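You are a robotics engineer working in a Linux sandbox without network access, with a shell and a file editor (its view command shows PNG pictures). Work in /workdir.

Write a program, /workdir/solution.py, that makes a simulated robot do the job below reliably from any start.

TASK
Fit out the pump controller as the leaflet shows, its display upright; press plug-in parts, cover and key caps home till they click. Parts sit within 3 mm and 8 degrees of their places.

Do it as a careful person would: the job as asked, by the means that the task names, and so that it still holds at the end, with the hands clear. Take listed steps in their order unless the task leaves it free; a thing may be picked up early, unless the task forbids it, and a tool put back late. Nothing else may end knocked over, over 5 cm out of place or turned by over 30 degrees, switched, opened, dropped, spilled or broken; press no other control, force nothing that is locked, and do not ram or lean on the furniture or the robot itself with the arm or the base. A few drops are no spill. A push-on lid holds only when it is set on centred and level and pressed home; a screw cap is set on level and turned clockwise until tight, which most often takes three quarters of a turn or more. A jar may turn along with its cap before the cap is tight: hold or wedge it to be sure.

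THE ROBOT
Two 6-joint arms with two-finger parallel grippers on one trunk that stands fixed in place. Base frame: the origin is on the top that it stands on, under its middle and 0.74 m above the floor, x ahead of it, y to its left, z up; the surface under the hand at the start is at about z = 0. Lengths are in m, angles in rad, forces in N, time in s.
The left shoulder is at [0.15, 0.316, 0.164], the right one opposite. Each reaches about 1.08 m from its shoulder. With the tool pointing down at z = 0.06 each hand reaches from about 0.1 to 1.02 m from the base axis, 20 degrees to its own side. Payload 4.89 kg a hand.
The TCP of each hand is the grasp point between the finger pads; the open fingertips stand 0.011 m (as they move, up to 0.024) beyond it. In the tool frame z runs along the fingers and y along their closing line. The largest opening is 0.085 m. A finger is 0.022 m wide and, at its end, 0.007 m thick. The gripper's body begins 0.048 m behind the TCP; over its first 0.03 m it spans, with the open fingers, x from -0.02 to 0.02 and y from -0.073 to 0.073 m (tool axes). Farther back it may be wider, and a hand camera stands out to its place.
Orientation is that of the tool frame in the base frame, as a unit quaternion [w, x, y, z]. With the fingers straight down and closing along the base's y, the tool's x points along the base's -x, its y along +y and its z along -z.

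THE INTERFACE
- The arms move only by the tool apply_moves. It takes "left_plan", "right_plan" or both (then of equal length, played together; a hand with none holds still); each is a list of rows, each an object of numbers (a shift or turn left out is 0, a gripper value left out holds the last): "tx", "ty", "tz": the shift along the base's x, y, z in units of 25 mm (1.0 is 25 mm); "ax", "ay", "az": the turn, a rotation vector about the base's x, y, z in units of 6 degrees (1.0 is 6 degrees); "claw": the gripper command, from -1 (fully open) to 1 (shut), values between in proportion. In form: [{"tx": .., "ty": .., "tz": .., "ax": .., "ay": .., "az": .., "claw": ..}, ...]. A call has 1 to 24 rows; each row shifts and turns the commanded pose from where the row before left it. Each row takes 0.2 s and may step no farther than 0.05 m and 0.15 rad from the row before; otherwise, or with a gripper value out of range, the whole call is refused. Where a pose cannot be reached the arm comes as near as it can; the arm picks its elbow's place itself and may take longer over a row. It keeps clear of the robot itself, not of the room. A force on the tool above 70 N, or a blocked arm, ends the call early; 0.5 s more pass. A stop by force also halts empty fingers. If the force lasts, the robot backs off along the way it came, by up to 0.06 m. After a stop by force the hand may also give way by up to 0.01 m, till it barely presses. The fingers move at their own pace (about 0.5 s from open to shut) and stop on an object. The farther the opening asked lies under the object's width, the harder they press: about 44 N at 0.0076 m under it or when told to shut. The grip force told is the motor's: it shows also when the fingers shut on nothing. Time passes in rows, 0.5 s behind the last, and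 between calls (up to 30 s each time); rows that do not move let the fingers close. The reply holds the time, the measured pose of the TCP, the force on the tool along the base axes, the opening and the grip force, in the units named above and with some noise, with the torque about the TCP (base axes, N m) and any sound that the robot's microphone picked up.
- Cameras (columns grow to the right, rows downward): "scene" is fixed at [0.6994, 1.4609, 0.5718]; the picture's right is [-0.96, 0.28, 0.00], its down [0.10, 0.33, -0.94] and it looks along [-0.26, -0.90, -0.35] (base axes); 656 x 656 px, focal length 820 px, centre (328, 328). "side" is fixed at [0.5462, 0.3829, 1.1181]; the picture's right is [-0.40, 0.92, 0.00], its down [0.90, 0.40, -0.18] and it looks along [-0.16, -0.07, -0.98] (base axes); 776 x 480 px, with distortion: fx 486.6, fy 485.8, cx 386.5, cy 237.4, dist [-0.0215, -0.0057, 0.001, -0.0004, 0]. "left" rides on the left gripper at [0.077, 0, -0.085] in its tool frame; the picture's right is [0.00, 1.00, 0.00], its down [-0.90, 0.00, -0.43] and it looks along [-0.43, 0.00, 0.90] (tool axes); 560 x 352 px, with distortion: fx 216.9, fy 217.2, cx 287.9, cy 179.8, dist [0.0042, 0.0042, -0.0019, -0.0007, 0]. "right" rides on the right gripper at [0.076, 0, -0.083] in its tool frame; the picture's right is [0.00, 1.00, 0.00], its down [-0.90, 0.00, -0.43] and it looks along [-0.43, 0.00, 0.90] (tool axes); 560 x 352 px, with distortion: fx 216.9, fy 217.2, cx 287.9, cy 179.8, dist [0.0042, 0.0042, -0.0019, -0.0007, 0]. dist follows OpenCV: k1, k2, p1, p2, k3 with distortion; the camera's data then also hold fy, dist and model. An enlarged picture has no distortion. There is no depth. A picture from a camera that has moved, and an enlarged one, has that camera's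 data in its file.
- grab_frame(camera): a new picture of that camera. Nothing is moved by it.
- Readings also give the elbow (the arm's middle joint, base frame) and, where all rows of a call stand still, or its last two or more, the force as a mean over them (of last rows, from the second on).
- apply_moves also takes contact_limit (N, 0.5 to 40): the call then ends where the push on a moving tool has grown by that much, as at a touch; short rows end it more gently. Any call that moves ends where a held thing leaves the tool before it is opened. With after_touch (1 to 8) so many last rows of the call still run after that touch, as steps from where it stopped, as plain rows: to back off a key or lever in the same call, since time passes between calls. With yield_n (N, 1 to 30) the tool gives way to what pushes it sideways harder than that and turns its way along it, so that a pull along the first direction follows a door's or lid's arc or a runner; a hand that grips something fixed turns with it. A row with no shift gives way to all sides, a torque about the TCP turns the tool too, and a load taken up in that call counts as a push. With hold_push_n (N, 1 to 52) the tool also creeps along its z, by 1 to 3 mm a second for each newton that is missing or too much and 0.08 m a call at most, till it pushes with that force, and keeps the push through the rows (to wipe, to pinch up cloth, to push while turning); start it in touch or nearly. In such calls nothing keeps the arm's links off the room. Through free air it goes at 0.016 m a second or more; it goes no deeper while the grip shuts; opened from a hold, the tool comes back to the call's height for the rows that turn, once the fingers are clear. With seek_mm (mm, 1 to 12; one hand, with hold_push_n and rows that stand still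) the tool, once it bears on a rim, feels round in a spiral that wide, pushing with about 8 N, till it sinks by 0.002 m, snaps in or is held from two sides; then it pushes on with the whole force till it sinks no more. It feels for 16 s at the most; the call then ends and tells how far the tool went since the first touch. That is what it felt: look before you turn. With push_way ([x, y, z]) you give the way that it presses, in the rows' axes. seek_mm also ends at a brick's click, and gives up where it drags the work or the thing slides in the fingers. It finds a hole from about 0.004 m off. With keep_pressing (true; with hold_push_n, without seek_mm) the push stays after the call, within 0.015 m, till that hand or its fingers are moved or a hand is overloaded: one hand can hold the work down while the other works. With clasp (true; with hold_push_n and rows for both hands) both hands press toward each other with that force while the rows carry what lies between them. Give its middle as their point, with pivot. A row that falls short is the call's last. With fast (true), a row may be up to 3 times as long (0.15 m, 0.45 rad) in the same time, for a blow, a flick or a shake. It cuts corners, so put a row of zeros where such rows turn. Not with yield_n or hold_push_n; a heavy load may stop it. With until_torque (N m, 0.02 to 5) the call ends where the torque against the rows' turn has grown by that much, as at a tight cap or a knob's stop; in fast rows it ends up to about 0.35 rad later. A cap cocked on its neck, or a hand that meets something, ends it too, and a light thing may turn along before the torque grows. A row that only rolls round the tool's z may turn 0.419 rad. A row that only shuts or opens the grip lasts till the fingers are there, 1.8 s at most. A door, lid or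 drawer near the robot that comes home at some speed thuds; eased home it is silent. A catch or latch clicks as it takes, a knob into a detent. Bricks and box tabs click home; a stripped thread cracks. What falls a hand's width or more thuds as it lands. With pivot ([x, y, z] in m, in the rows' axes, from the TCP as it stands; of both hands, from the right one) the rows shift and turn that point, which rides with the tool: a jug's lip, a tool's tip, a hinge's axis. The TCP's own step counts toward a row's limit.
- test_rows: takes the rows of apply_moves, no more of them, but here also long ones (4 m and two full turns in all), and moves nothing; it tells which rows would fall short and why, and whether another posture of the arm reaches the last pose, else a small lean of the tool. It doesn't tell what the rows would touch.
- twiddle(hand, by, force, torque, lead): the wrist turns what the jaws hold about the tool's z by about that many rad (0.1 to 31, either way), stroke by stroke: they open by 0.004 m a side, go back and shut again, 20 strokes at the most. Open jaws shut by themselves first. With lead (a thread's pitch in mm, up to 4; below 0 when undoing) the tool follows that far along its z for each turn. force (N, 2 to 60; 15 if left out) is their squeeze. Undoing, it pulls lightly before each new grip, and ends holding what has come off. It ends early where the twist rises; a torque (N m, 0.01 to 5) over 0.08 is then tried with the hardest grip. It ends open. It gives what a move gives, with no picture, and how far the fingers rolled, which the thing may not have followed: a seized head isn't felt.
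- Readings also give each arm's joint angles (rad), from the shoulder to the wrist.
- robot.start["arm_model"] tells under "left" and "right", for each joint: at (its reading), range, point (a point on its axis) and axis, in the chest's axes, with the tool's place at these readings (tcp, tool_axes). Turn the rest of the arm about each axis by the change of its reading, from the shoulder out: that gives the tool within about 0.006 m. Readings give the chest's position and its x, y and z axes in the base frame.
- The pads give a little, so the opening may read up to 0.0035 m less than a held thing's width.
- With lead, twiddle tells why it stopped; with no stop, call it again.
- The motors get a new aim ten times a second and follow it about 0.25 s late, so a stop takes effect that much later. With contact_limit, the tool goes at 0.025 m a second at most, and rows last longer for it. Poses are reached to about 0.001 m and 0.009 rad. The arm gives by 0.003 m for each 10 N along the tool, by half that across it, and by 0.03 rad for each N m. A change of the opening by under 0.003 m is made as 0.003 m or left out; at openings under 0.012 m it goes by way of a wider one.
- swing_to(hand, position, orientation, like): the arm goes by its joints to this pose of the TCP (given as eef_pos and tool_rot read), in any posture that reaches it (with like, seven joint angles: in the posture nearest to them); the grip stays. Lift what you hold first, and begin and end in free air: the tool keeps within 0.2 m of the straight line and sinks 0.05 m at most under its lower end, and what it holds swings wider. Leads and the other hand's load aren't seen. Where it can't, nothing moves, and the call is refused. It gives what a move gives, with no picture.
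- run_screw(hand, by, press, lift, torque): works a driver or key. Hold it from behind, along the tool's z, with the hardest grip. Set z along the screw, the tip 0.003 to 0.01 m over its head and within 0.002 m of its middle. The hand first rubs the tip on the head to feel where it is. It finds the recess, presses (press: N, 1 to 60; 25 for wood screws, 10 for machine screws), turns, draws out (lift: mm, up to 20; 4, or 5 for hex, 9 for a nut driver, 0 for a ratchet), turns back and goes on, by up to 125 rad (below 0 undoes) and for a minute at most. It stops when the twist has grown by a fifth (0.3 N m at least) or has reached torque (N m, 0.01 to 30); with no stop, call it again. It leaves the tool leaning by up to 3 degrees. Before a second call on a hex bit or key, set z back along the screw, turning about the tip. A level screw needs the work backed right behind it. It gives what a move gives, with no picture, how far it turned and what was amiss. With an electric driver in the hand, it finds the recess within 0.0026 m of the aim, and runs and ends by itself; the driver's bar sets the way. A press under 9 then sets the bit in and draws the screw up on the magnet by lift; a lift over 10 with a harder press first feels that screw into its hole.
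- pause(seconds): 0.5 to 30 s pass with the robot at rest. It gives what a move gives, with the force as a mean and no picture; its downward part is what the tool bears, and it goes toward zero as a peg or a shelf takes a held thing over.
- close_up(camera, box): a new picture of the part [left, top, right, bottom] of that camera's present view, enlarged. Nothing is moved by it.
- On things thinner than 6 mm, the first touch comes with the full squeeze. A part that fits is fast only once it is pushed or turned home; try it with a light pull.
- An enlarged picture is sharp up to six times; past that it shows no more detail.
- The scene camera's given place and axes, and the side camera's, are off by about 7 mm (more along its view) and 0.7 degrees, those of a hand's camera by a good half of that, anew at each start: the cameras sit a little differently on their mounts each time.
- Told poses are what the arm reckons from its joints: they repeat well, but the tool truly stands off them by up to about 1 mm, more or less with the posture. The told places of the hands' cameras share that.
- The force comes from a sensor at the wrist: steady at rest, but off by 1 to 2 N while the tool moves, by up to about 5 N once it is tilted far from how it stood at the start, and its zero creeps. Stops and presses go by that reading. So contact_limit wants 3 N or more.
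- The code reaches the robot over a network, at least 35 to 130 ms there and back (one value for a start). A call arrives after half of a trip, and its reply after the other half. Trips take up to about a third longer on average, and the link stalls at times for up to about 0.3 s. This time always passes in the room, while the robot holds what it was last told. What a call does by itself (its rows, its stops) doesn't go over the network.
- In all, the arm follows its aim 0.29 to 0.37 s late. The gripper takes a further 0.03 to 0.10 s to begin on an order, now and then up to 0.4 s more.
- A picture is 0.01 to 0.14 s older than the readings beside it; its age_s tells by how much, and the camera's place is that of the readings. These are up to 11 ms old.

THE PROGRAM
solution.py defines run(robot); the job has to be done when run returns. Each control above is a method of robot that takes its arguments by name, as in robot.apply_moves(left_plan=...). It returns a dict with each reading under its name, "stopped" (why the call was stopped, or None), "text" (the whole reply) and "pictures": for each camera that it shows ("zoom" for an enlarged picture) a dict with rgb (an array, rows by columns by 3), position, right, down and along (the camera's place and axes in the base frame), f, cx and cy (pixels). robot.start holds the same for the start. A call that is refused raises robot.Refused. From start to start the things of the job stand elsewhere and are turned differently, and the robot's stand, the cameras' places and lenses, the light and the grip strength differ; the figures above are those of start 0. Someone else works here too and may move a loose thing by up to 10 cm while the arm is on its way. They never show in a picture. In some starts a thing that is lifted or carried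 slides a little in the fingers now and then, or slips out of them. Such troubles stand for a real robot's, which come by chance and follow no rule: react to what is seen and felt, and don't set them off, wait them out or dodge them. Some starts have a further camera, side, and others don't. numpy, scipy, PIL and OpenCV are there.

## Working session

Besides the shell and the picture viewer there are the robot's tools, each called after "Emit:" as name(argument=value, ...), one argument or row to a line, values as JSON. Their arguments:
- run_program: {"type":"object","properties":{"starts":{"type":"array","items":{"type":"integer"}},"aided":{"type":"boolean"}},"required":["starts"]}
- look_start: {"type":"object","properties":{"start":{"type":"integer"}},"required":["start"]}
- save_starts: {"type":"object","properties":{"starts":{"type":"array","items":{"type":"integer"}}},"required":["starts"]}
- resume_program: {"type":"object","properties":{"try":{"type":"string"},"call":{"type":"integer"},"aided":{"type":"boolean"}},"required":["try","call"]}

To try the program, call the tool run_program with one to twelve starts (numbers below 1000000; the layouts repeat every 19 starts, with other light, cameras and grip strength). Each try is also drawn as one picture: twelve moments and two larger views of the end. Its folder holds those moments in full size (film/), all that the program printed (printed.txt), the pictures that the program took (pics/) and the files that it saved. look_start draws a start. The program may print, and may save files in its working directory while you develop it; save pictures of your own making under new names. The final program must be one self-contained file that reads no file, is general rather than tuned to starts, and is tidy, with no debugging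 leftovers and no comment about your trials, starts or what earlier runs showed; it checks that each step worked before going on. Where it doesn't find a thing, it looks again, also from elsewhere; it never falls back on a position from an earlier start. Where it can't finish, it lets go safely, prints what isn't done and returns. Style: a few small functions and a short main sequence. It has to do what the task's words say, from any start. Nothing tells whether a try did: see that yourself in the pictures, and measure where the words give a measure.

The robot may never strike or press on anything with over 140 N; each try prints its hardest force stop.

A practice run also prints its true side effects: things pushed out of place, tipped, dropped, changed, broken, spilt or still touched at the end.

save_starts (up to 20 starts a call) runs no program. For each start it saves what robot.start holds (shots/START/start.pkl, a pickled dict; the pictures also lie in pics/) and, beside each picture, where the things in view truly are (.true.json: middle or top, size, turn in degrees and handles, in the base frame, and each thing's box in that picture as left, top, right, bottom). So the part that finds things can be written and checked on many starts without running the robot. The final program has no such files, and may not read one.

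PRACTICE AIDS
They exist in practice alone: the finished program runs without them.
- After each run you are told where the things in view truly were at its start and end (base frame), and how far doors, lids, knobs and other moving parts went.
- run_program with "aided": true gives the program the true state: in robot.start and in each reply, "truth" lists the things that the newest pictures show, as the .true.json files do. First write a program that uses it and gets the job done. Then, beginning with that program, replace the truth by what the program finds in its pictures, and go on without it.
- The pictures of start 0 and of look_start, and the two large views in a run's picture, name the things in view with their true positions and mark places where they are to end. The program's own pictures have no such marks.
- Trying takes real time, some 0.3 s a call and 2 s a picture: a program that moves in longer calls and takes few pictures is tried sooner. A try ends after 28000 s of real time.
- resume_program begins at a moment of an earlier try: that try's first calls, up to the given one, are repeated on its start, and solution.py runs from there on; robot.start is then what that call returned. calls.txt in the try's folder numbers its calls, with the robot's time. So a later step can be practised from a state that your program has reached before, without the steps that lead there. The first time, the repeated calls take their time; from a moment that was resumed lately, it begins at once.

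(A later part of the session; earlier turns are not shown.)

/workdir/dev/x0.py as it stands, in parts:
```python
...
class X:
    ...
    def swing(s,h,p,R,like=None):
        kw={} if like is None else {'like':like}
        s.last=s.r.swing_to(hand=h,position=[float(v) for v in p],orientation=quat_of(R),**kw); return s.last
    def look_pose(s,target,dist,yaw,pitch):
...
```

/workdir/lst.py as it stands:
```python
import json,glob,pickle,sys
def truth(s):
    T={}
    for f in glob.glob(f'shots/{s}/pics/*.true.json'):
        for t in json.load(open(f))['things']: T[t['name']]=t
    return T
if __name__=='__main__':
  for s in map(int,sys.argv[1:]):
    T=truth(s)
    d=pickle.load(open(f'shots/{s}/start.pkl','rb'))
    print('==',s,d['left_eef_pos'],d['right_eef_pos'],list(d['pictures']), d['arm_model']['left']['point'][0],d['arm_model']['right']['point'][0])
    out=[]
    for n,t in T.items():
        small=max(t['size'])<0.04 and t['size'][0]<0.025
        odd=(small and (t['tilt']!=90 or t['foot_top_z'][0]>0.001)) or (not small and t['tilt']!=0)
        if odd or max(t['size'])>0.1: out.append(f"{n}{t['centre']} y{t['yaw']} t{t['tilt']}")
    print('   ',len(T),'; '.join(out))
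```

Emit:
run_program(
  starts=[0],
)

```text
start 0: the program ran to its end; ended at 173 s after 206 calls; force stops 0; side effects: none; picture: runs/005_start0/film.png
truly, at the start (base frame, m): white capacitor middle [0.253, 0.381, 0.028], turned -47.0 degrees; green terminal plug middle [0.769, 0.397, 0.007], turned 135.0 degrees; orange terminal plug middle [0.466, 0.133, 0.007], turned 178.0 degrees; grey terminal plug middle [0.435, 0.084, 0.007], turned -76.0 degrees; black relay middle [0.521, 0.174, 0.007], turned -114.0 degrees; purple flow module middle [0.264, 0.261, 0.006], turned -29.0 degrees; blue relay middle [0.342, 0.036, 0.007], turned 111.0 degrees; red fuse middle [0.299, 0.34, 0.006], turned 97.0 degrees; yellow fuse middle [0.524, 0.54, 0.006], turned -71.0 degrees; display module middle [0.179, 0.245, 0.017], turned 109.0 degrees; controller cover middle [0.413, -0.12, 0.027], turned -37.0 degrees; red key cap middle [0.061, 0.172, 0.006], turned 121.0 degrees; yellow key cap middle [0.118, -0.066, 0.006], turned -21.0 degrees; white key cap middle [0.321, 0.259, 0.006], turned 138.0 degrees; black key cap middle [0.346, 0.095, 0.006], turned 175.0 degrees; controller housing middle [0.412, 0.235, 0.03], turned -135.0 degrees
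truly, at the end (base frame, m): white capacitor middle [0.253, 0.381, 0.028], turned -47.0 degrees; green terminal plug middle [0.769, 0.397, 0.007], turned 135.0 degrees; orange terminal plug middle [0.466, 0.133, 0.007], turned 178.0 degrees; grey terminal plug middle [0.435, 0.084, 0.007], turned -76.0 degrees; black relay middle [0.521, 0.174, 0.007], turned -114.0 degrees; purple flow module middle [0.264, 0.261, 0.006], turned -29.0 degrees; blue relay middle [0.342, 0.036, 0.007], turned 111.0 degrees; red fuse middle [0.299, 0.34, 0.006], turned 97.0 degrees; yellow fuse middle [0.524, 0.54, 0.006], turned -71.0 degrees; display module middle [0.179, 0.245, 0.017], turned 109.0 degrees; controller cover middle [0.413, -0.12, 0.027], turned -37.0 degrees; red key cap middle [0.061, 0.172, 0.006], turned 121.0 degrees; yellow key cap middle [0.118, -0.066, 0.006], turned -21.0 degrees; white key cap middle [0.321, 0.259, 0.006], turned 138.0 degrees; black key cap middle [0.346, 0.095, 0.006], turned 175.0 degrees; grey parts holder middle [0.212, 0.092, 0.007], turned -135.0 degrees
0 0 (array([-1. , -0.8, -0.1]), array([6., 1., 1.])) (array([1. , 0.6, 0.3]), array([-5.,  3.,  3.])) (array([1. , 0.5, 0.3]), array([-5.,  3.,  3.]))
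0 30 (array([-0. ,  0.8,  0.2]), array([ 2.,  1., -4.])) (array([-0. , -0.3,  0.2]), array([ 2.,  3., -4.])) (array([-0. , -0.3,  0.2]), array([ 2.,  3., -4.]))
-45 0 (array([ 0.1, -0.5, -0. ]), array([-5., -3.,  6.])) (array([0.4, 0.2, 0.1]), array([ 4., -4., -1.])) (array([0.4, 0.2, 0.1]), array([ 4., -4., -1.]))
-45 35 (array([-0.9,  0.1,  0. ]), array([-4., -4., -4.])) (array([ 0.3, -0.2,  0.4]), array([-2.,  6., -2.])) (array([ 0.3, -0.2,  0.4]), array([-2.,  6., -2.]))
-90 30 (array([-0.2,  0.3, -0.5]), array([ 2., -6.,  2.])) (array([-0.3,  0.3, -0.5]), array([ 2., -5.,  4.])) (array([-0.3,  0.3, -0.5]), array([ 2., -5.,  4.]))
-135 0 (array([ 0.4, -0.5,  1.1]), array([4., 8., 3.])) (array([-0.5, -0.4, -0.2]), array([-2., -1., -5.])) (array([-0.5, -0.4, -0.1]), array([-2., -1., -5.]))
-135 30 (array([ 1. ,  0.4, -0. ]), array([-1., -3.,  8.])) (array([ 0.1,  0.6, -0.2]), array([ 5.,  4., -3.])) (array([ 0.1,  0.6, -0.2]), array([ 5.,  4., -3.]))
-45 15 (array([-0.7, -1.2, -0.5]), array([ 3., -2., -5.])) (array([-0.3,  0.3,  0.3]), array([-8., -0.,  5.])) (array([-0.3,  0.3,  0.3]), array([-6.,  1.,  5.]))
45 0 (array([ 0.6, -0.1,  0.2]), array([-4.,  3.,  4.])) (array([-0. ,  0.5, -0.1]), array([ 4., -1., -6.])) (array([-0. ,  0.4, -0.1]), array([ 4., -1., -6.]))
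45 35 (array([-0.2,  0.3,  0. ]), array([-2., -4., -1.])) (array([-0.1,  0.4,  0. ]), array([-3., -2., -1.])) (array([-0.1,  0.3,  0. ]), array([-3., -2., -1.]))
90 30 (array([-0.2, -0.9,  0.1]), array([-2.,  8.,  5.])) (array([0.1, 0.2, 0.3]), array([ 4., -3., -4.])) (array([0.1, 0.2, 0.3]), array([ 4., -3., -4.]))
135 10 (array([ 0.9,  0.1, -0.2]), array([-4., -2., -0.])) (array([-0.3,  0.5, -0.3]), array([-2., -2.,  0.])) (array([-0.3,  0.4, -0.4]), array([-2., -2.,  0.]))
stopped stopped in row 10 (left hand): the arm was blocked (hand on something outside); the commanded pose is now the measured one
```

```bash
cd /workdir && ls runs/005_start0 && cat > dev/sheet.py <<'E'
import cv2,numpy as np,pickle,sys
def sheet(ims,cols,name,w=None):
    if w: ims=[cv2.resize(i,(w,int(i.shape[0]*w/i.shape[1])),interpolation=cv2.INTER_AREA) for i in ims]
    H=max(i.shape[0] for i in ims); W=max(i.shape[1] for i in ims)
    out=np.zeros((H*((len(ims)+cols-1)//cols),W*cols,3),np.uint8)
    for k,i in enumerate(ims): out[k//cols*H:k//cols*H+i.shape[0],k%cols*W:k%cols*W+i.shape[1]]=i
    cv2.imwrite(name,out[...,::-1])
E
cp runs/005_start0/log.pkl dev/log5.pkl; cd dev; python3 -c "
from sheet import *
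L=pickle.load(open('log5.pkl','rb'))
for p in L:
    if p['read']['stopped']: print(p['tag'],p['read']['left_eef_pos'],p['read']['left_tool_rot'])
H=[p['rgb'] for p in L if p['tag']=='housing']
sheet([H[0],H[21],H[49],H[22],H[23],H[24],H[25],H[26],H[27]],3,'../v/a.jpg')
O=[p for p in L if p['tag']!='housing']
sheet([p['rgb'][:,100:460] if p['tag'] not in('blackholder','greyholder','cover') else cv2.resize(p['rgb'],(360,225)) for p in O],9,'../v/b.jpg',w=220)
"
```

```text
calls.txt
film
film.png
log.pkl
pics
printed.txt
solution.py
cover [0.4168, -0.1368, 0.179] [-0.191, 0.489, 0.844, 0.108]
```

View /workdir/v/a.jpg

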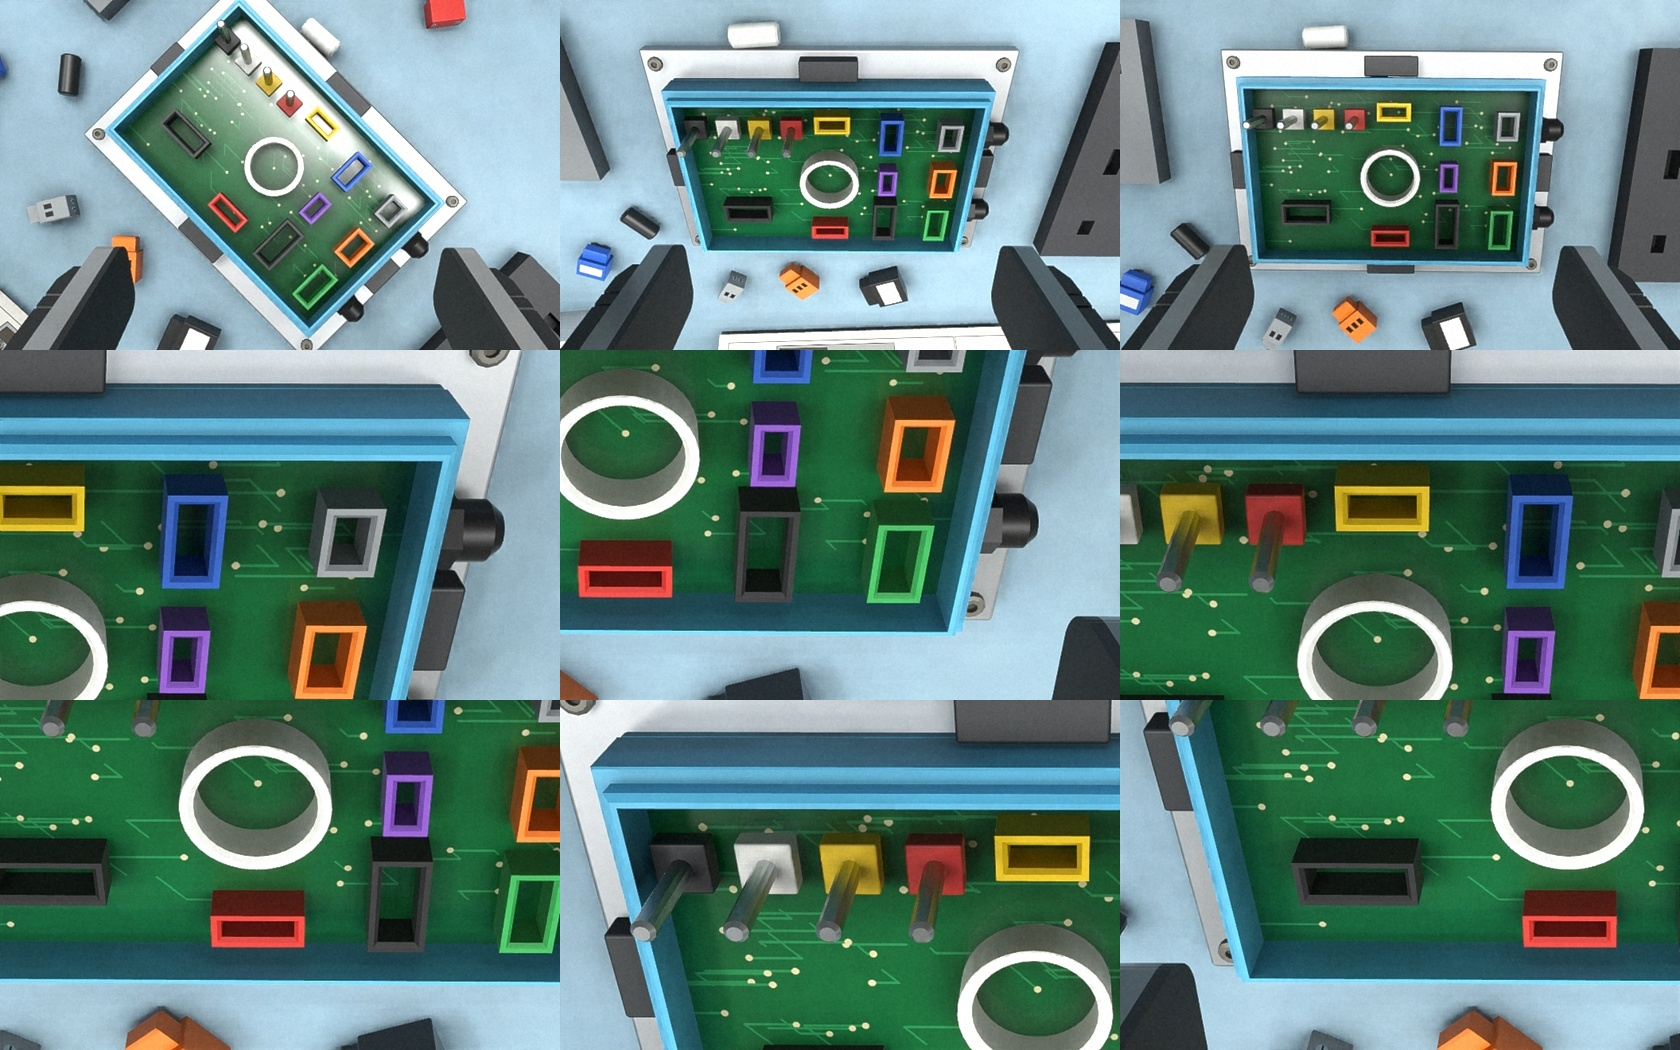

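View /workdir/v/b.jpg

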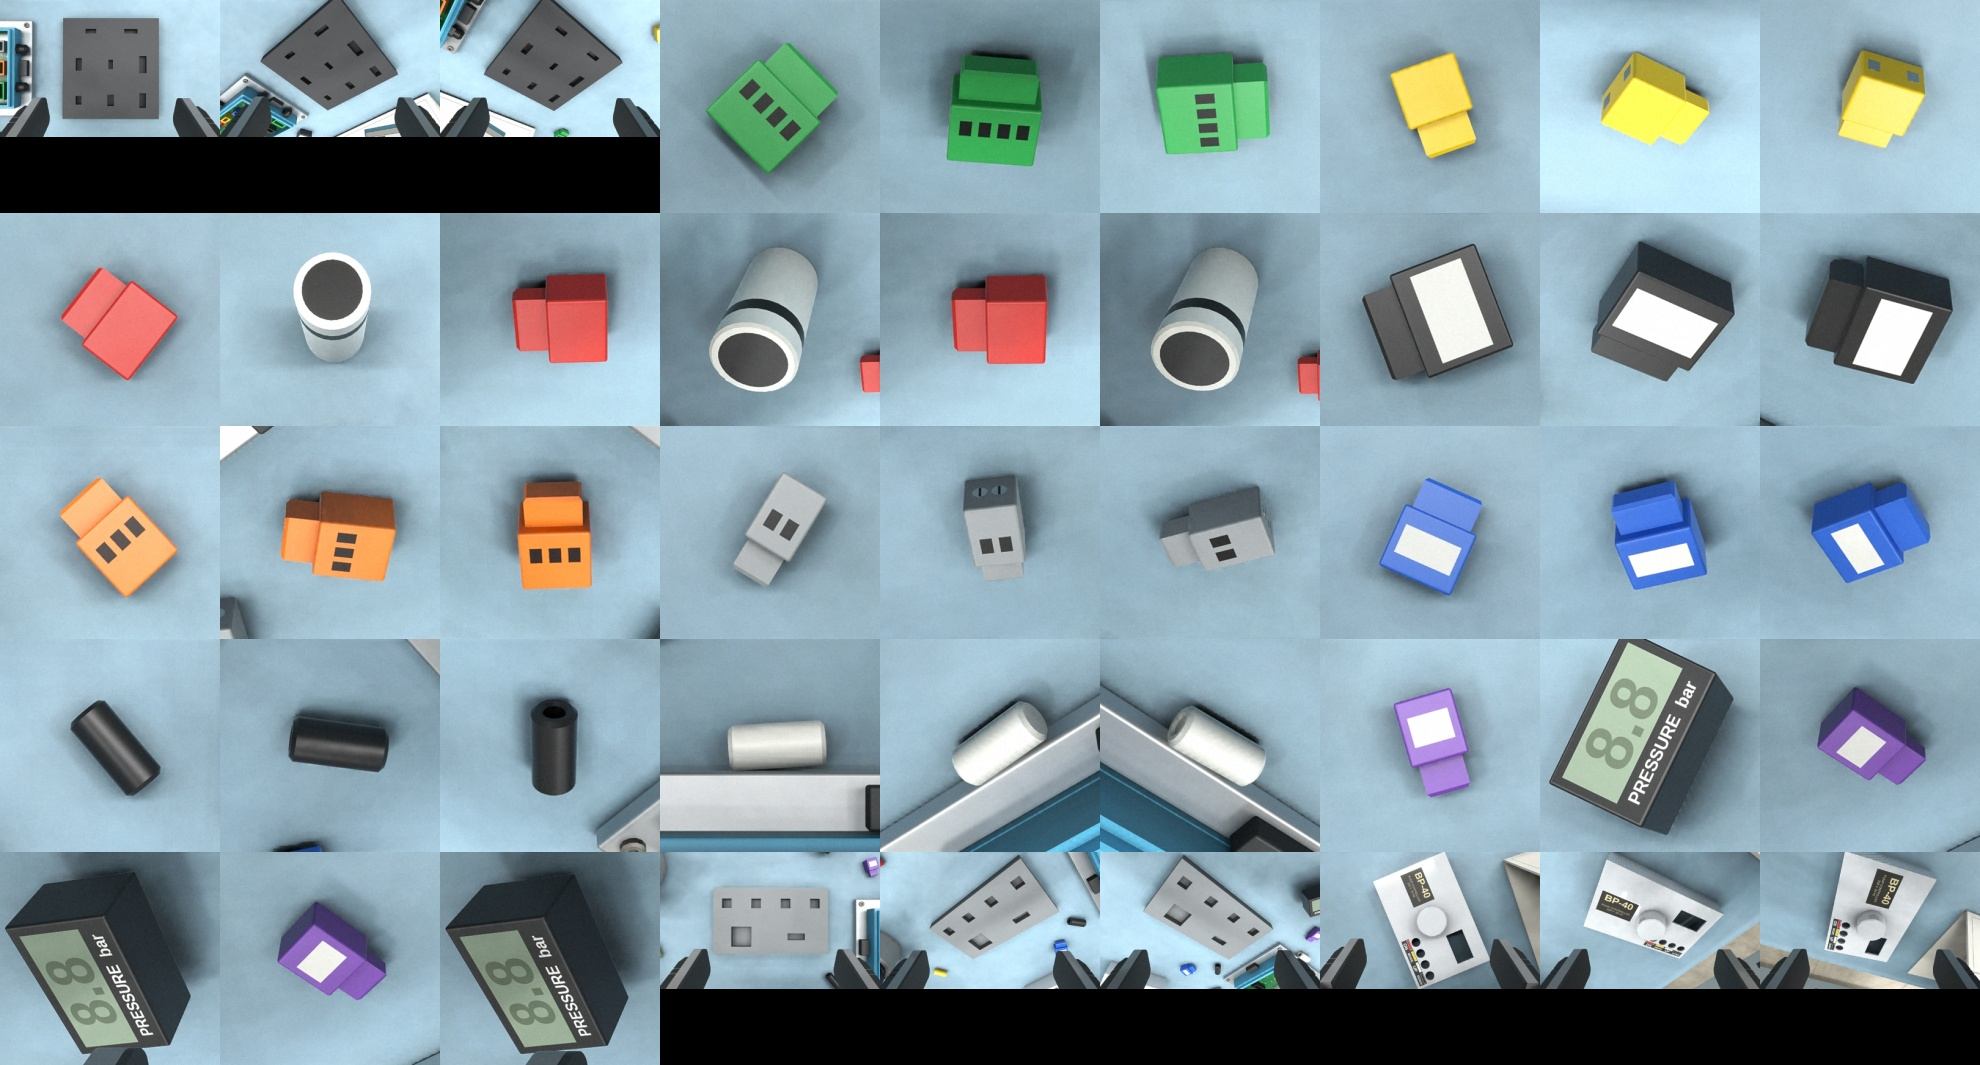

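```bash
cd /workdir
cat > dev/geo.py <<'E'
import numpy as np, cv2, pickle
from scipy.spatial.transform import Rotation as Rot
from scipy.optimize import least_squares
from scipy.ndimage import map_coordinates
from sheet import sheet
def rv(w): return Rot.from_rotvec(w).as_matrix()
def rz(a): return rv([0,0,a])
def cam(p,he,vo=np.zeros(6)):
    R=np.array([p['right'],p['down'],p['along']]).T
    u,_,vt=np.linalg.svd(R); R=u@vt
    return R@rv(he[3:6]+vo[3:6]), p['position']+R@(he[:3]+vo[:3])
def proj(p,Rt,P,fs=1):
    d=(P-Rt[1])@Rt[0]
    return np.stack([p['f']*fs*d[:,0]/d[:,2]+p['cx'],p['f']*fs*d[:,1]/d[:,2]+p['cy']],1)
def seg(a,b,n):
    a,b=np.array(a,float),np.array(b,float); s=np.linspace(0.12,0.88,n)[:,None]
    return np.hstack([a+(b-a)*s,np.tile((b-a)/np.linalg.norm(b-a),(n,1))])
def rect(x,y,w,h,z,n=6):
    c=[(x-w/2,y-h/2,z),(x+w/2,y-h/2,z),(x+w/2,y+h/2,z),(x-w/2,y+h/2,z)]
    return np.vstack([seg(c[i],c[(i+1)%4],n) for i in range(4)])
def circ(x,y,d,z,n=24):
    a=np.arange(n)*2*np.pi/n
    return np.stack([x+d/2*np.cos(a),y+d/2*np.sin(a),z+0*a,-np.sin(a),np.cos(a),0*a],1)
def search(img,uv,nrm,r,sig=None):
    s=np.arange(-r-1,r+1.01,0.5); tan=nrm[:,::-1]*[1,-1]
    prof=0
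    for o in (-2,0,2):
        q=uv[:,None]+nrm[:,None]*s[None,:,None]+tan[:,None]*o
        prof=prof+cv2.remap(img,q[...,0].astype('f4'),q[...,1].astype('f4'),cv2.INTER_LINEAR,borderMode=cv2.BORDER_REPLICATE)/3
    g=np.linalg.norm(prof[:,2:]-prof[:,:-2],axis=2); s=s[1:-1]
    w=g*np.exp(-0.5*(s/(sig or r*0.7))**2)
    w[:,1:-1]*=(g[:,1:-1]>=g[:,:-2])&(g[:,1:-1]>=g[:,2:]); w[:,0]=w[:,-1]=0
    k=np.clip(w.argmax(1),1,len(s)-2); i=np.arange(len(uv))
    a,b,c=g[i,k-1],g[i,k],g[i,k+1]
    off=s[k]+0.5*np.clip(0.5*(a-c)/np.minimum(a-2*b+c,-1e-6),-1,1)
    ok=(uv[:,0]>r)&(uv[:,0]<img.shape[1]-r)&(uv[:,1]>r)&(uv[:,1]<img.shape[0]-r)&(w[i,k]>0)&(b>6)
    return off,ok
def fit(L,model,par,free,radii,verbose=True,he=None,fit_he=True,per_view=False,sig_view=(0.0004,0.001)):
    """model(par,campos)->points(mm, Nx6) in world; par dict"""
    he=np.zeros(7) if he is None else he.copy()
    keys=list(free); poses=sorted({tuple(np.round(p['position'],3)) for p in L}); 
    ids=[int(np.argmin([np.linalg.norm(p['position']-q) for q in poses])) for p in L]
    vo=np.zeros((len(poses),6))
    for p in L: p.setdefault('img',cv2.GaussianBlur(p['rgb'].astype('f4'),(0,0),0.8))
    for rad in radii:
        obs=[]; M=model(par)
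        for p,j in zip(L,ids):
            Rt=cam(p,he,vo[j]); uv=proj(p,Rt,M[:,:3],1+he[6]); t=proj(p,Rt,M[:,:3]+1e-4*M[:,3:6],1+he[6])-uv
            n=t[:,::-1]*[1,-1]/np.linalg.norm(t,axis=1)[:,None]
            mmpx=np.linalg.norm(M[:,:3].mean(0)-Rt[1])*1000/p['f']
            off,ok=search(p['img'],uv,n,max(2,round(rad/mmpx)))
            if M.shape[1]>6:
                v=Rt[1]-M[:,:3]; v/=np.linalg.norm(v,axis=1)[:,None]
                f1=(v*M[:,6:9]).sum(1); f2=(v*M[:,9:12]).sum(1)
                ok&=(np.maximum(f1,f2)>0.05)
            obs.append((ok,(uv+n*off[:,None])[ok],n[ok],mmpx))
        def res(x):
            q=dict(par); q.update(zip(keys,x[:len(keys)])); h=x[len(keys):len(keys)+7]*1e-3 if fit_he else he
            v=x[len(keys)+7:].reshape(-1,6)*1e-3 if per_view else vo
            M=model(q)
            r=[((proj(p,cam(p,h,v[j]),M[ok,:3],1+h[6])-uv)*n).sum(1)*m for p,j,(ok,uv,n,m) in zip(L,ids,obs)]
            pri=[(x[:len(keys)]-x0[:len(keys)])*0.01,x[len(keys):len(keys)+7]*[.01,.01,.01,.01,.01,.01,.02]]
            if per_view: pri.append((v/np.repeat(sig_view,3)).ravel()*0.15)
            return np.concatenate(r+pri)
        x0=np.concatenate([[par[k] for k in keys],he*1e3,vo.ravel()*1e3 if per_view else []])
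        s=least_squares(res,x0,loss='cauchy',f_scale=max(rad/5,0.12),max_nfev=8,diff_step=None,x_scale=1.0)
        par=dict(par); par.update(zip(keys,s.x[:len(keys)]))
        if fit_he: he=s.x[len(keys):len(keys)+7]*1e-3
        if per_view: vo=s.x[len(keys)+7:].reshape(-1,6)*1e-3
        if verbose: print(rad,len(s.fun),'med',np.median(np.abs(s.fun)).round(3),'he',(he*1e3).round(2))
    for p,j in zip(L,ids): p['vo']=vo[j]
    return par,he,vo
def draw(p,he,M,k=1):
    im=cv2.resize(p['rgb'],None,fx=k,fy=k,interpolation=cv2.INTER_CUBIC)
    for u,v in (proj(p,cam(p,he,p.get('vo',np.zeros(6))),M[:,:3],1+he[6])+0.5)*k-0.5:
        if abs(u)<5e3 and abs(v)<5e3: cv2.circle(im,(int(round(u)),int(round(v))),1,(255,0,255),-1)
    return im
def world(M,x,y,z,yaw,R=None):
    R=rz(np.radians(yaw))@(np.eye(3) if R is None else R); M=M.copy()
    M[:,:3]=(M[:,:3]@R.T+[x,y,z])/1000
    for i in range(3,M.shape[1],3): M[:,i:i+3]=M[:,i:i+3]@R.T
    return M
E
cat > dev/g1.py <<'E'
from geo import *
L=[p for p in pickle.load(open('log5.pkl','rb')) if p['tag']=='housing']
S=dict(green=(-69,34,14,24),orange=(-69,0,14,19),grey=(-69,-32,14,14),black=(-35.5,31,14,29),purple=(-35.5,0,12,16),blue=(-35.5,-32,13,21),red=(0,40,22,10),yellow=(-2,-40,20,10),disp=(53,24,30,13))
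par=dict(X=406.7,Y=229.7,Z=0,yaw=-135,ro=36,ri=29,rz=26,jw=212,jh=148,jx=0,jy=0)
for k,v in S.items(): par.update({k+'x':v[0],k+'y':v[1],k+'w':v[2],k+'h':v[3],k+'z':25})
def model(q):
    M=[circ(0,0,q['ro'],q['rz']),circ(0,0,q['ri'],q['rz']),rect(q['jx'],q['jy'],q['jw'],q['jh'],8,12)]
    M+=[rect(q[k+'x'],q[k+'y'],q[k+'w'],q[k+'h'],q[k+'z'],4) for k in S]
    return world(np.vstack(M),q['X'],q['Y'],q['Z'],q['yaw'])
if __name__=='__main__':
    W=L[::7]
    ring=lambda q:world(circ(0,0,q['ro'],q['rz']),q['X'],q['Y'],q['Z'],q['yaw'])
    sheet([draw(p,np.zeros(7),model(par)) for p in W[:6]],3,'../v/a.jpg')
E
cd dev; python3 g1.py
```

```text
(no output)
```

View /workdir/v/a.jpg

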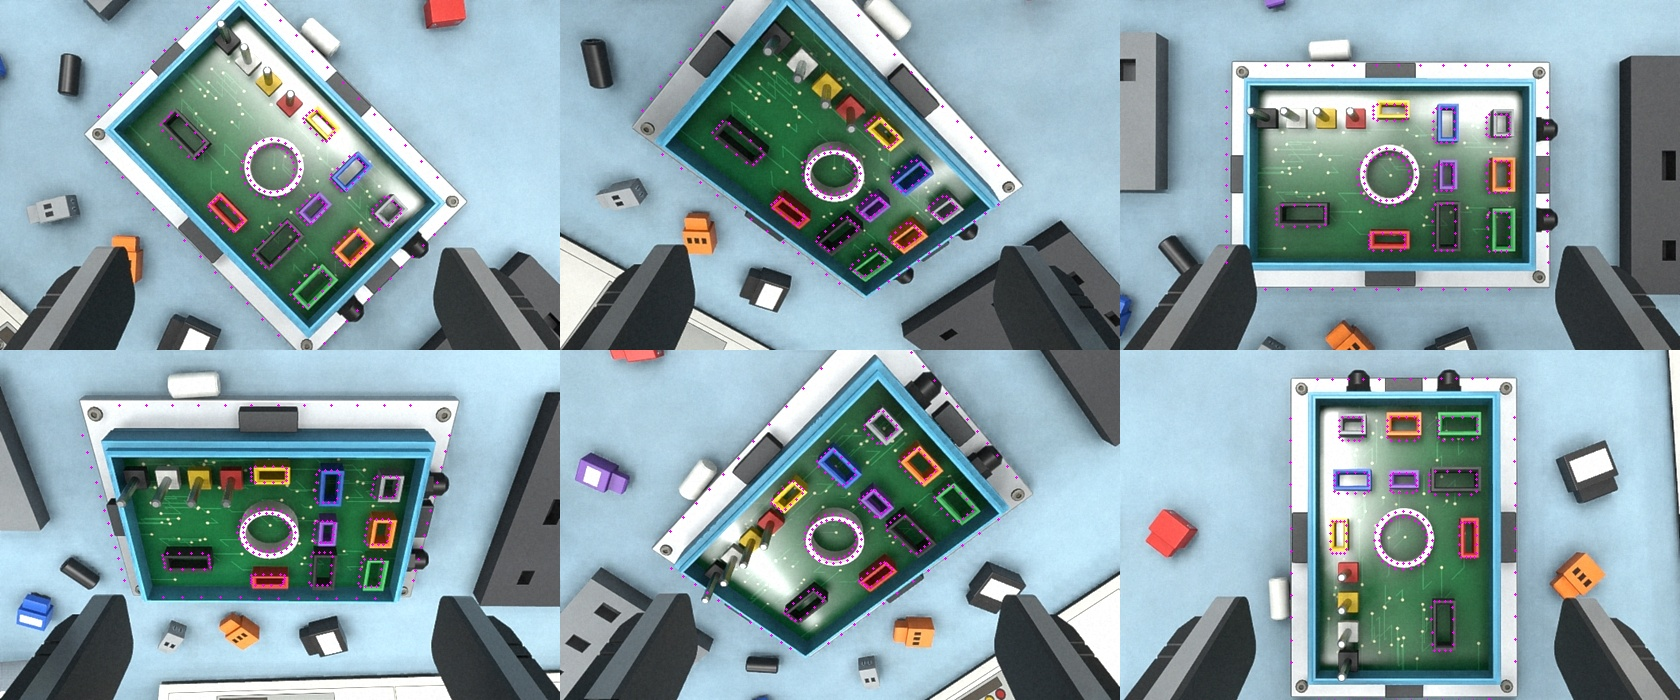

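```bash
cd /workdir/dev; cat > g2.py <<'E'
from g1 import *
import time
par.update(jw=204,jh=144)
t=time.time()
q,he,vo=fit(L[::7],model,par,['X','Y','Z','yaw'],[3,2,1.5])
free=[k for k in par if k not in('Z','yaw')]
q['Z']=0
q,he,vo=fit(L[::7],model,par|{k:q[k] for k in('X','Y','yaw')},free,[2,1.5],he=he)
q,he,vo=fit(L,model,q,free,[1.2,0.8],he=he,per_view=True)
print(time.time()-t,{k:round(float(v),2) for k,v in q.items()}); print((vo*1e3).round(2))
pickle.dump((q,he,[p['vo'] for p in L]),open('fit2.pkl','wb'))
sheet([draw(p,he,model(q)) for p in [L[0],L[22],L[23],L[27],L[37],L[41]]],3,'../v/a.jpg')
E
python3 g2.py
```

```text
3 2713 med 0.7 he [ -1.32  -0.88   3.51  -6.13   1.68  13.11 -10.28]
2 2744 med 0.398 he [ 0.27  0.45 -2.43 -2.05 -5.7   3.38 14.97]
1.5 2730 med 0.342 he [ 0.38  0.98 -3.59 -0.11 -6.35  3.08 19.45]
2 2611 med 0.339 he [ 0.36  0.83 -1.56 -0.44 -6.35  3.   20.08]
1.5 2556 med 0.204 he [ -0.44   1.88   7.41   3.32  -3.56   5.28 -23.73]
1.2 8591 med 0.127 he [ -0.45   1.77   7.08   2.87  -3.76   5.07 -20.44]
0.8 8347 med 0.087 he [ -0.38   2.     6.78   3.75  -3.89   5.17 -18.44]
8.947988986968994 {'X': 406.39, 'Y': 230.69, 'Z': 0.0, 'yaw': -135.47, 'ro': 36.07, 'ri': 29.36, 'rz': 26.14, 'jw': 207.98, 'jh': 147.19, 'jx': -0.29, 'jy': 0.01, 'greenx': -69.88, 'greeny': 34.74, 'greenw': 13.83, 'greenh': 24.57, 'greenz': 26.33, 'orangex': -69.9, 'orangey': 0.82, 'orangew': 13.82, 'orangeh': 19.45, 'orangez': 26.27, 'greyx': -68.82, 'greyy': -31.04, 'greyw': 14.76, 'greyh': 15.36, 'greyz': 26.21, 'blackx': -35.13, 'blacky': 30.98, 'blackw': 13.21, 'blackh': 28.48, 'blackz': 27.21, 'purplex': -35.98, 'purpley': 0.81, 'purplew': 10.71, 'purpleh': 16.35, 'purplez': 26.47, 'bluex': -36.26, 'bluey': -30.88, 'bluew': 12.83, 'blueh': 20.64, 'bluez': 23.83, 'redx':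 -0.03, 'redy': 40.15, 'redw': 24.19, 'redh': 10.75, 'redz': 25.7, 'yellowx': -2.14, 'yellowy': -39.22, 'yelloww': 19.87, 'yellowh': 9.12, 'yellowz': 26.62, 'dispx': 52.26, 'dispy': 23.76, 'dispw': 28.49, 'disph': 12.07, 'dispz': 27.3}
[[ 0.44  0.15  0.09 -0.24 -0.33 -3.2 ]
 [ 0.23 -1.07  0.01 -2.68 -0.65  0.51]
 [ 0.43  0.2   0.91  0.58 -1.77  0.48]
 [ 0.    1.23 -0.11  4.81  0.11  0.48]
 [ 0.4   0.87  0.27  2.31 -2.46 -0.17]
 [-0.4  -0.12 -0.14  0.14  1.26  0.29]
 [-0.73 -0.16 -0.01 -0.39  1.72 -0.96]
 [-0.73 -0.22 -0.39 -0.11  2.55  0.82]
 [-0.09 -0.22 -0.29 -0.69  1.27  0.53]
 [-0.4  -1.92 -0.23 -5.19  0.94 -0.5 ]
 [ 0.35  0.24  0.1   0.56 -2.59  0.24]
 [-0.03  0.24  0.18  1.04 -0.49  0.33]]
```

View /workdir/v/a.jpg

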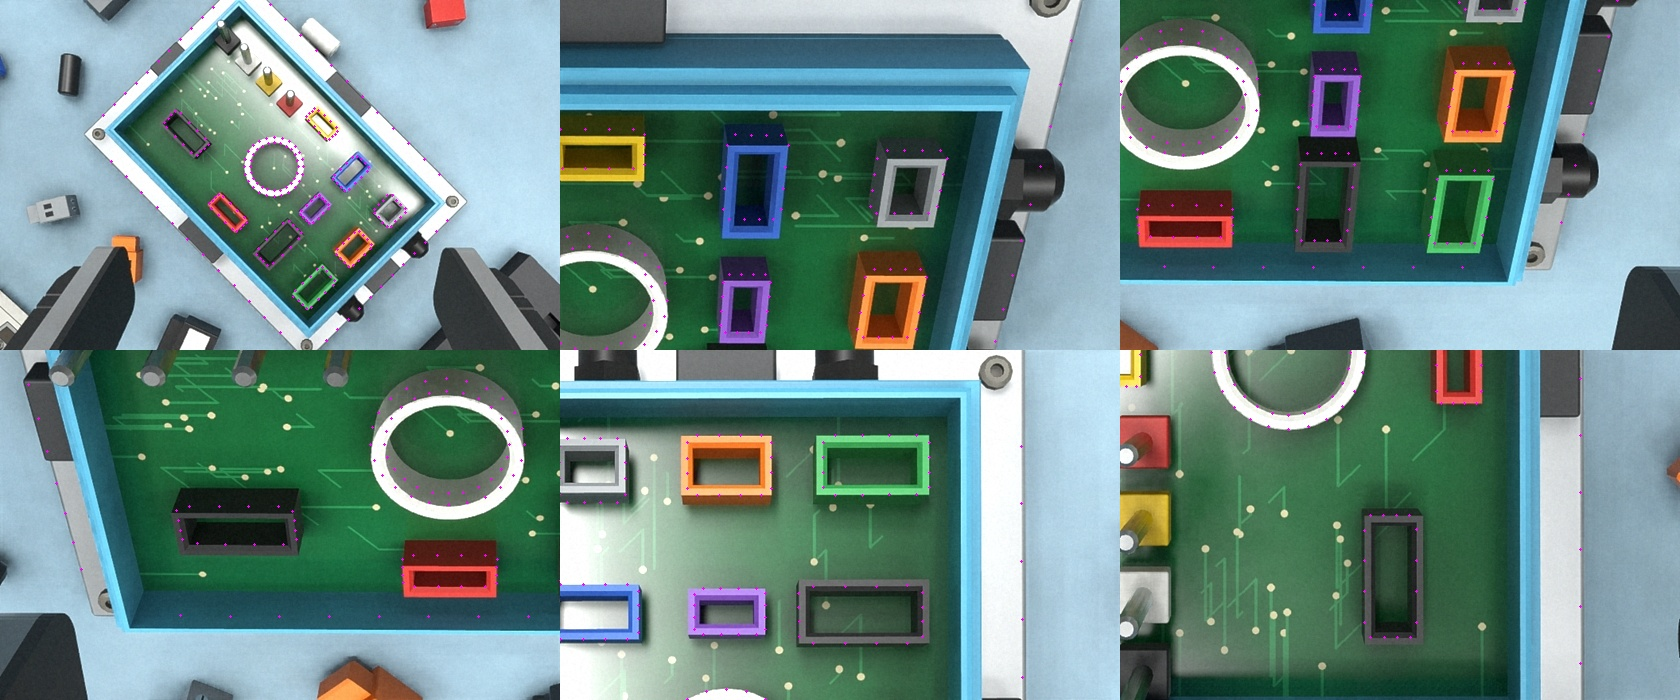

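```bash
cd /workdir/dev; sed -i 's/\[.01,.01,.01,.01,.01,.01,.02\]/[.01,.01,.01,.01,.01,.01,FW[0]]/; s/^def rv/FW=[10.]\ndef rv/' geo.py; cat > g2.py <<'E'
from g1 import *
import time
par.update(jw=208,jh=148,rz=31)
for k in S: par[k+'z']=31
t=time.time()
q,he,vo=fit(L[::7],model,par,['X','Y','rz','yaw'],[3,2,1.5])
free=[k for k in par if k not in('Z',) and k not in('bluex','orangey')]
q['orangey']=0
q,he,vo=fit(L[::7],model,q,free,[2,1.5],he=he)
q,he,vo=fit(L,model,q,free,[1.2,0.8],he=he,per_view=True)
print(time.time()-t,{k:round(float(v),2) for k,v in q.items()}); print((vo*1e3).round(2))
pickle.dump((q,he,[p['vo'] for p in L]),open('fit2.pkl','wb'))
sheet([draw(p,he,model(q)) for p in [L[0],L[22],L[23],L[27],L[37],L[41]]],3,'../v/a.jpg')
E
python3 g2.py
```

```text
3 2812 med 0.521 he [  1.56  -0.31   0.54  -4.72 -10.41  22.83   0.  ]
2 2816 med 0.363 he [-0.1   1.18  0.63  0.21 -4.69  6.39 -0.  ]
1.5 2776 med 0.316 he [-0.44  1.65  0.62  1.88 -3.46  0.88 -0.  ]
2 2866 med 0.174 he [-0.44  1.74  1.02  2.22 -3.41  0.91 -0.  ]
1.5 2841 med 0.129 he [-0.45  1.72  0.92  2.34 -3.35  0.91 -0.  ]
1.2 9798 med 0.063 he [-0.54  1.8   0.75  2.61 -3.29  0.7  -0.  ]
0.8 9900 med 0.052 he [-0.86  2.4   0.13  4.14 -2.11 -2.89  0.  ]
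8.664457321166992 {'X': 406.55, 'Y': 230.72, 'Z': 0.0, 'yaw': -134.98, 'ro': 35.54, 'ri': 28.92, 'rz': 32.27, 'jw': 209.34, 'jh': 148.16, 'jx': -0.08, 'jy': -0.04, 'greenx': -68.98, 'greeny': 34.27, 'greenw': 13.67, 'greenh': 24.21, 'greenz': 31.38, 'orangex': -68.99, 'orangey': 0.0, 'orangew': 13.67, 'orangeh': 20.77, 'orangez': 31.35, 'greyx': -68.98, 'greyy': -32.21, 'greyw': 12.43, 'greyh': 15.08, 'greyz': 31.34, 'blackx': -35.51, 'blacky': 31.45, 'blackw': 14.62, 'blackh': 29.85, 'blackz': 31.24, 'purplex': -35.5, 'purpley': 0.78, 'purplew': 10.59, 'purpleh': 16.13, 'purplez': 31.34, 'bluex': -35.5, 'bluey': -31.42, 'bluew': 12.59, 'blueh': 22.71, 'bluez': 31.27, 'redx': -0.02, 'redy': 39.56, 'redw': 23.83, 'redh': 10.63, 'redz': 31.21, 'yellowx': -2.04, 'yellowy': -39.55, 'yelloww': 19.68, 'yellowh': 10.57, 'yellowz': 31.23, 'dispx': 52.75, 'dispy': 23.55, 'dispw': 29.87, 'disph': 12.03, 'dispz': 31.1}
[[-0.11  0.17  0.23  0.16  1.61  0.5 ]
 [-0.05  0.09  0.3  -0.16  0.59  0.97]
 [ 0.08  0.03  0.14 -0.28 -0.19 -0.11]
 [ 0.06 -0.18 -0.24  0.89  0.11 -0.06]
 [-0.    0.38  0.22  0.64 -0.5  -0.08]
 [ 0.11 -0.7  -0.16 -0.96 -0.45 -0.25]
 [ 0.01  0.11  0.01  0.61 -0.49 -0.05]
 [-0.08 -0.52 -0.42 -0.1   0.26  0.33]
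 [ 0.25 -0.52 -0.3  -0.64  0.08 -0.01]
 [-0.27 -0.06 -0.03 -0.33  0.63  0.05]
 [ 0.12  0.03 -0.03 -0.27 -1.41 -0.44]
 [-0.11  0.37  0.1   0.66  0.04 -0.43]]
```

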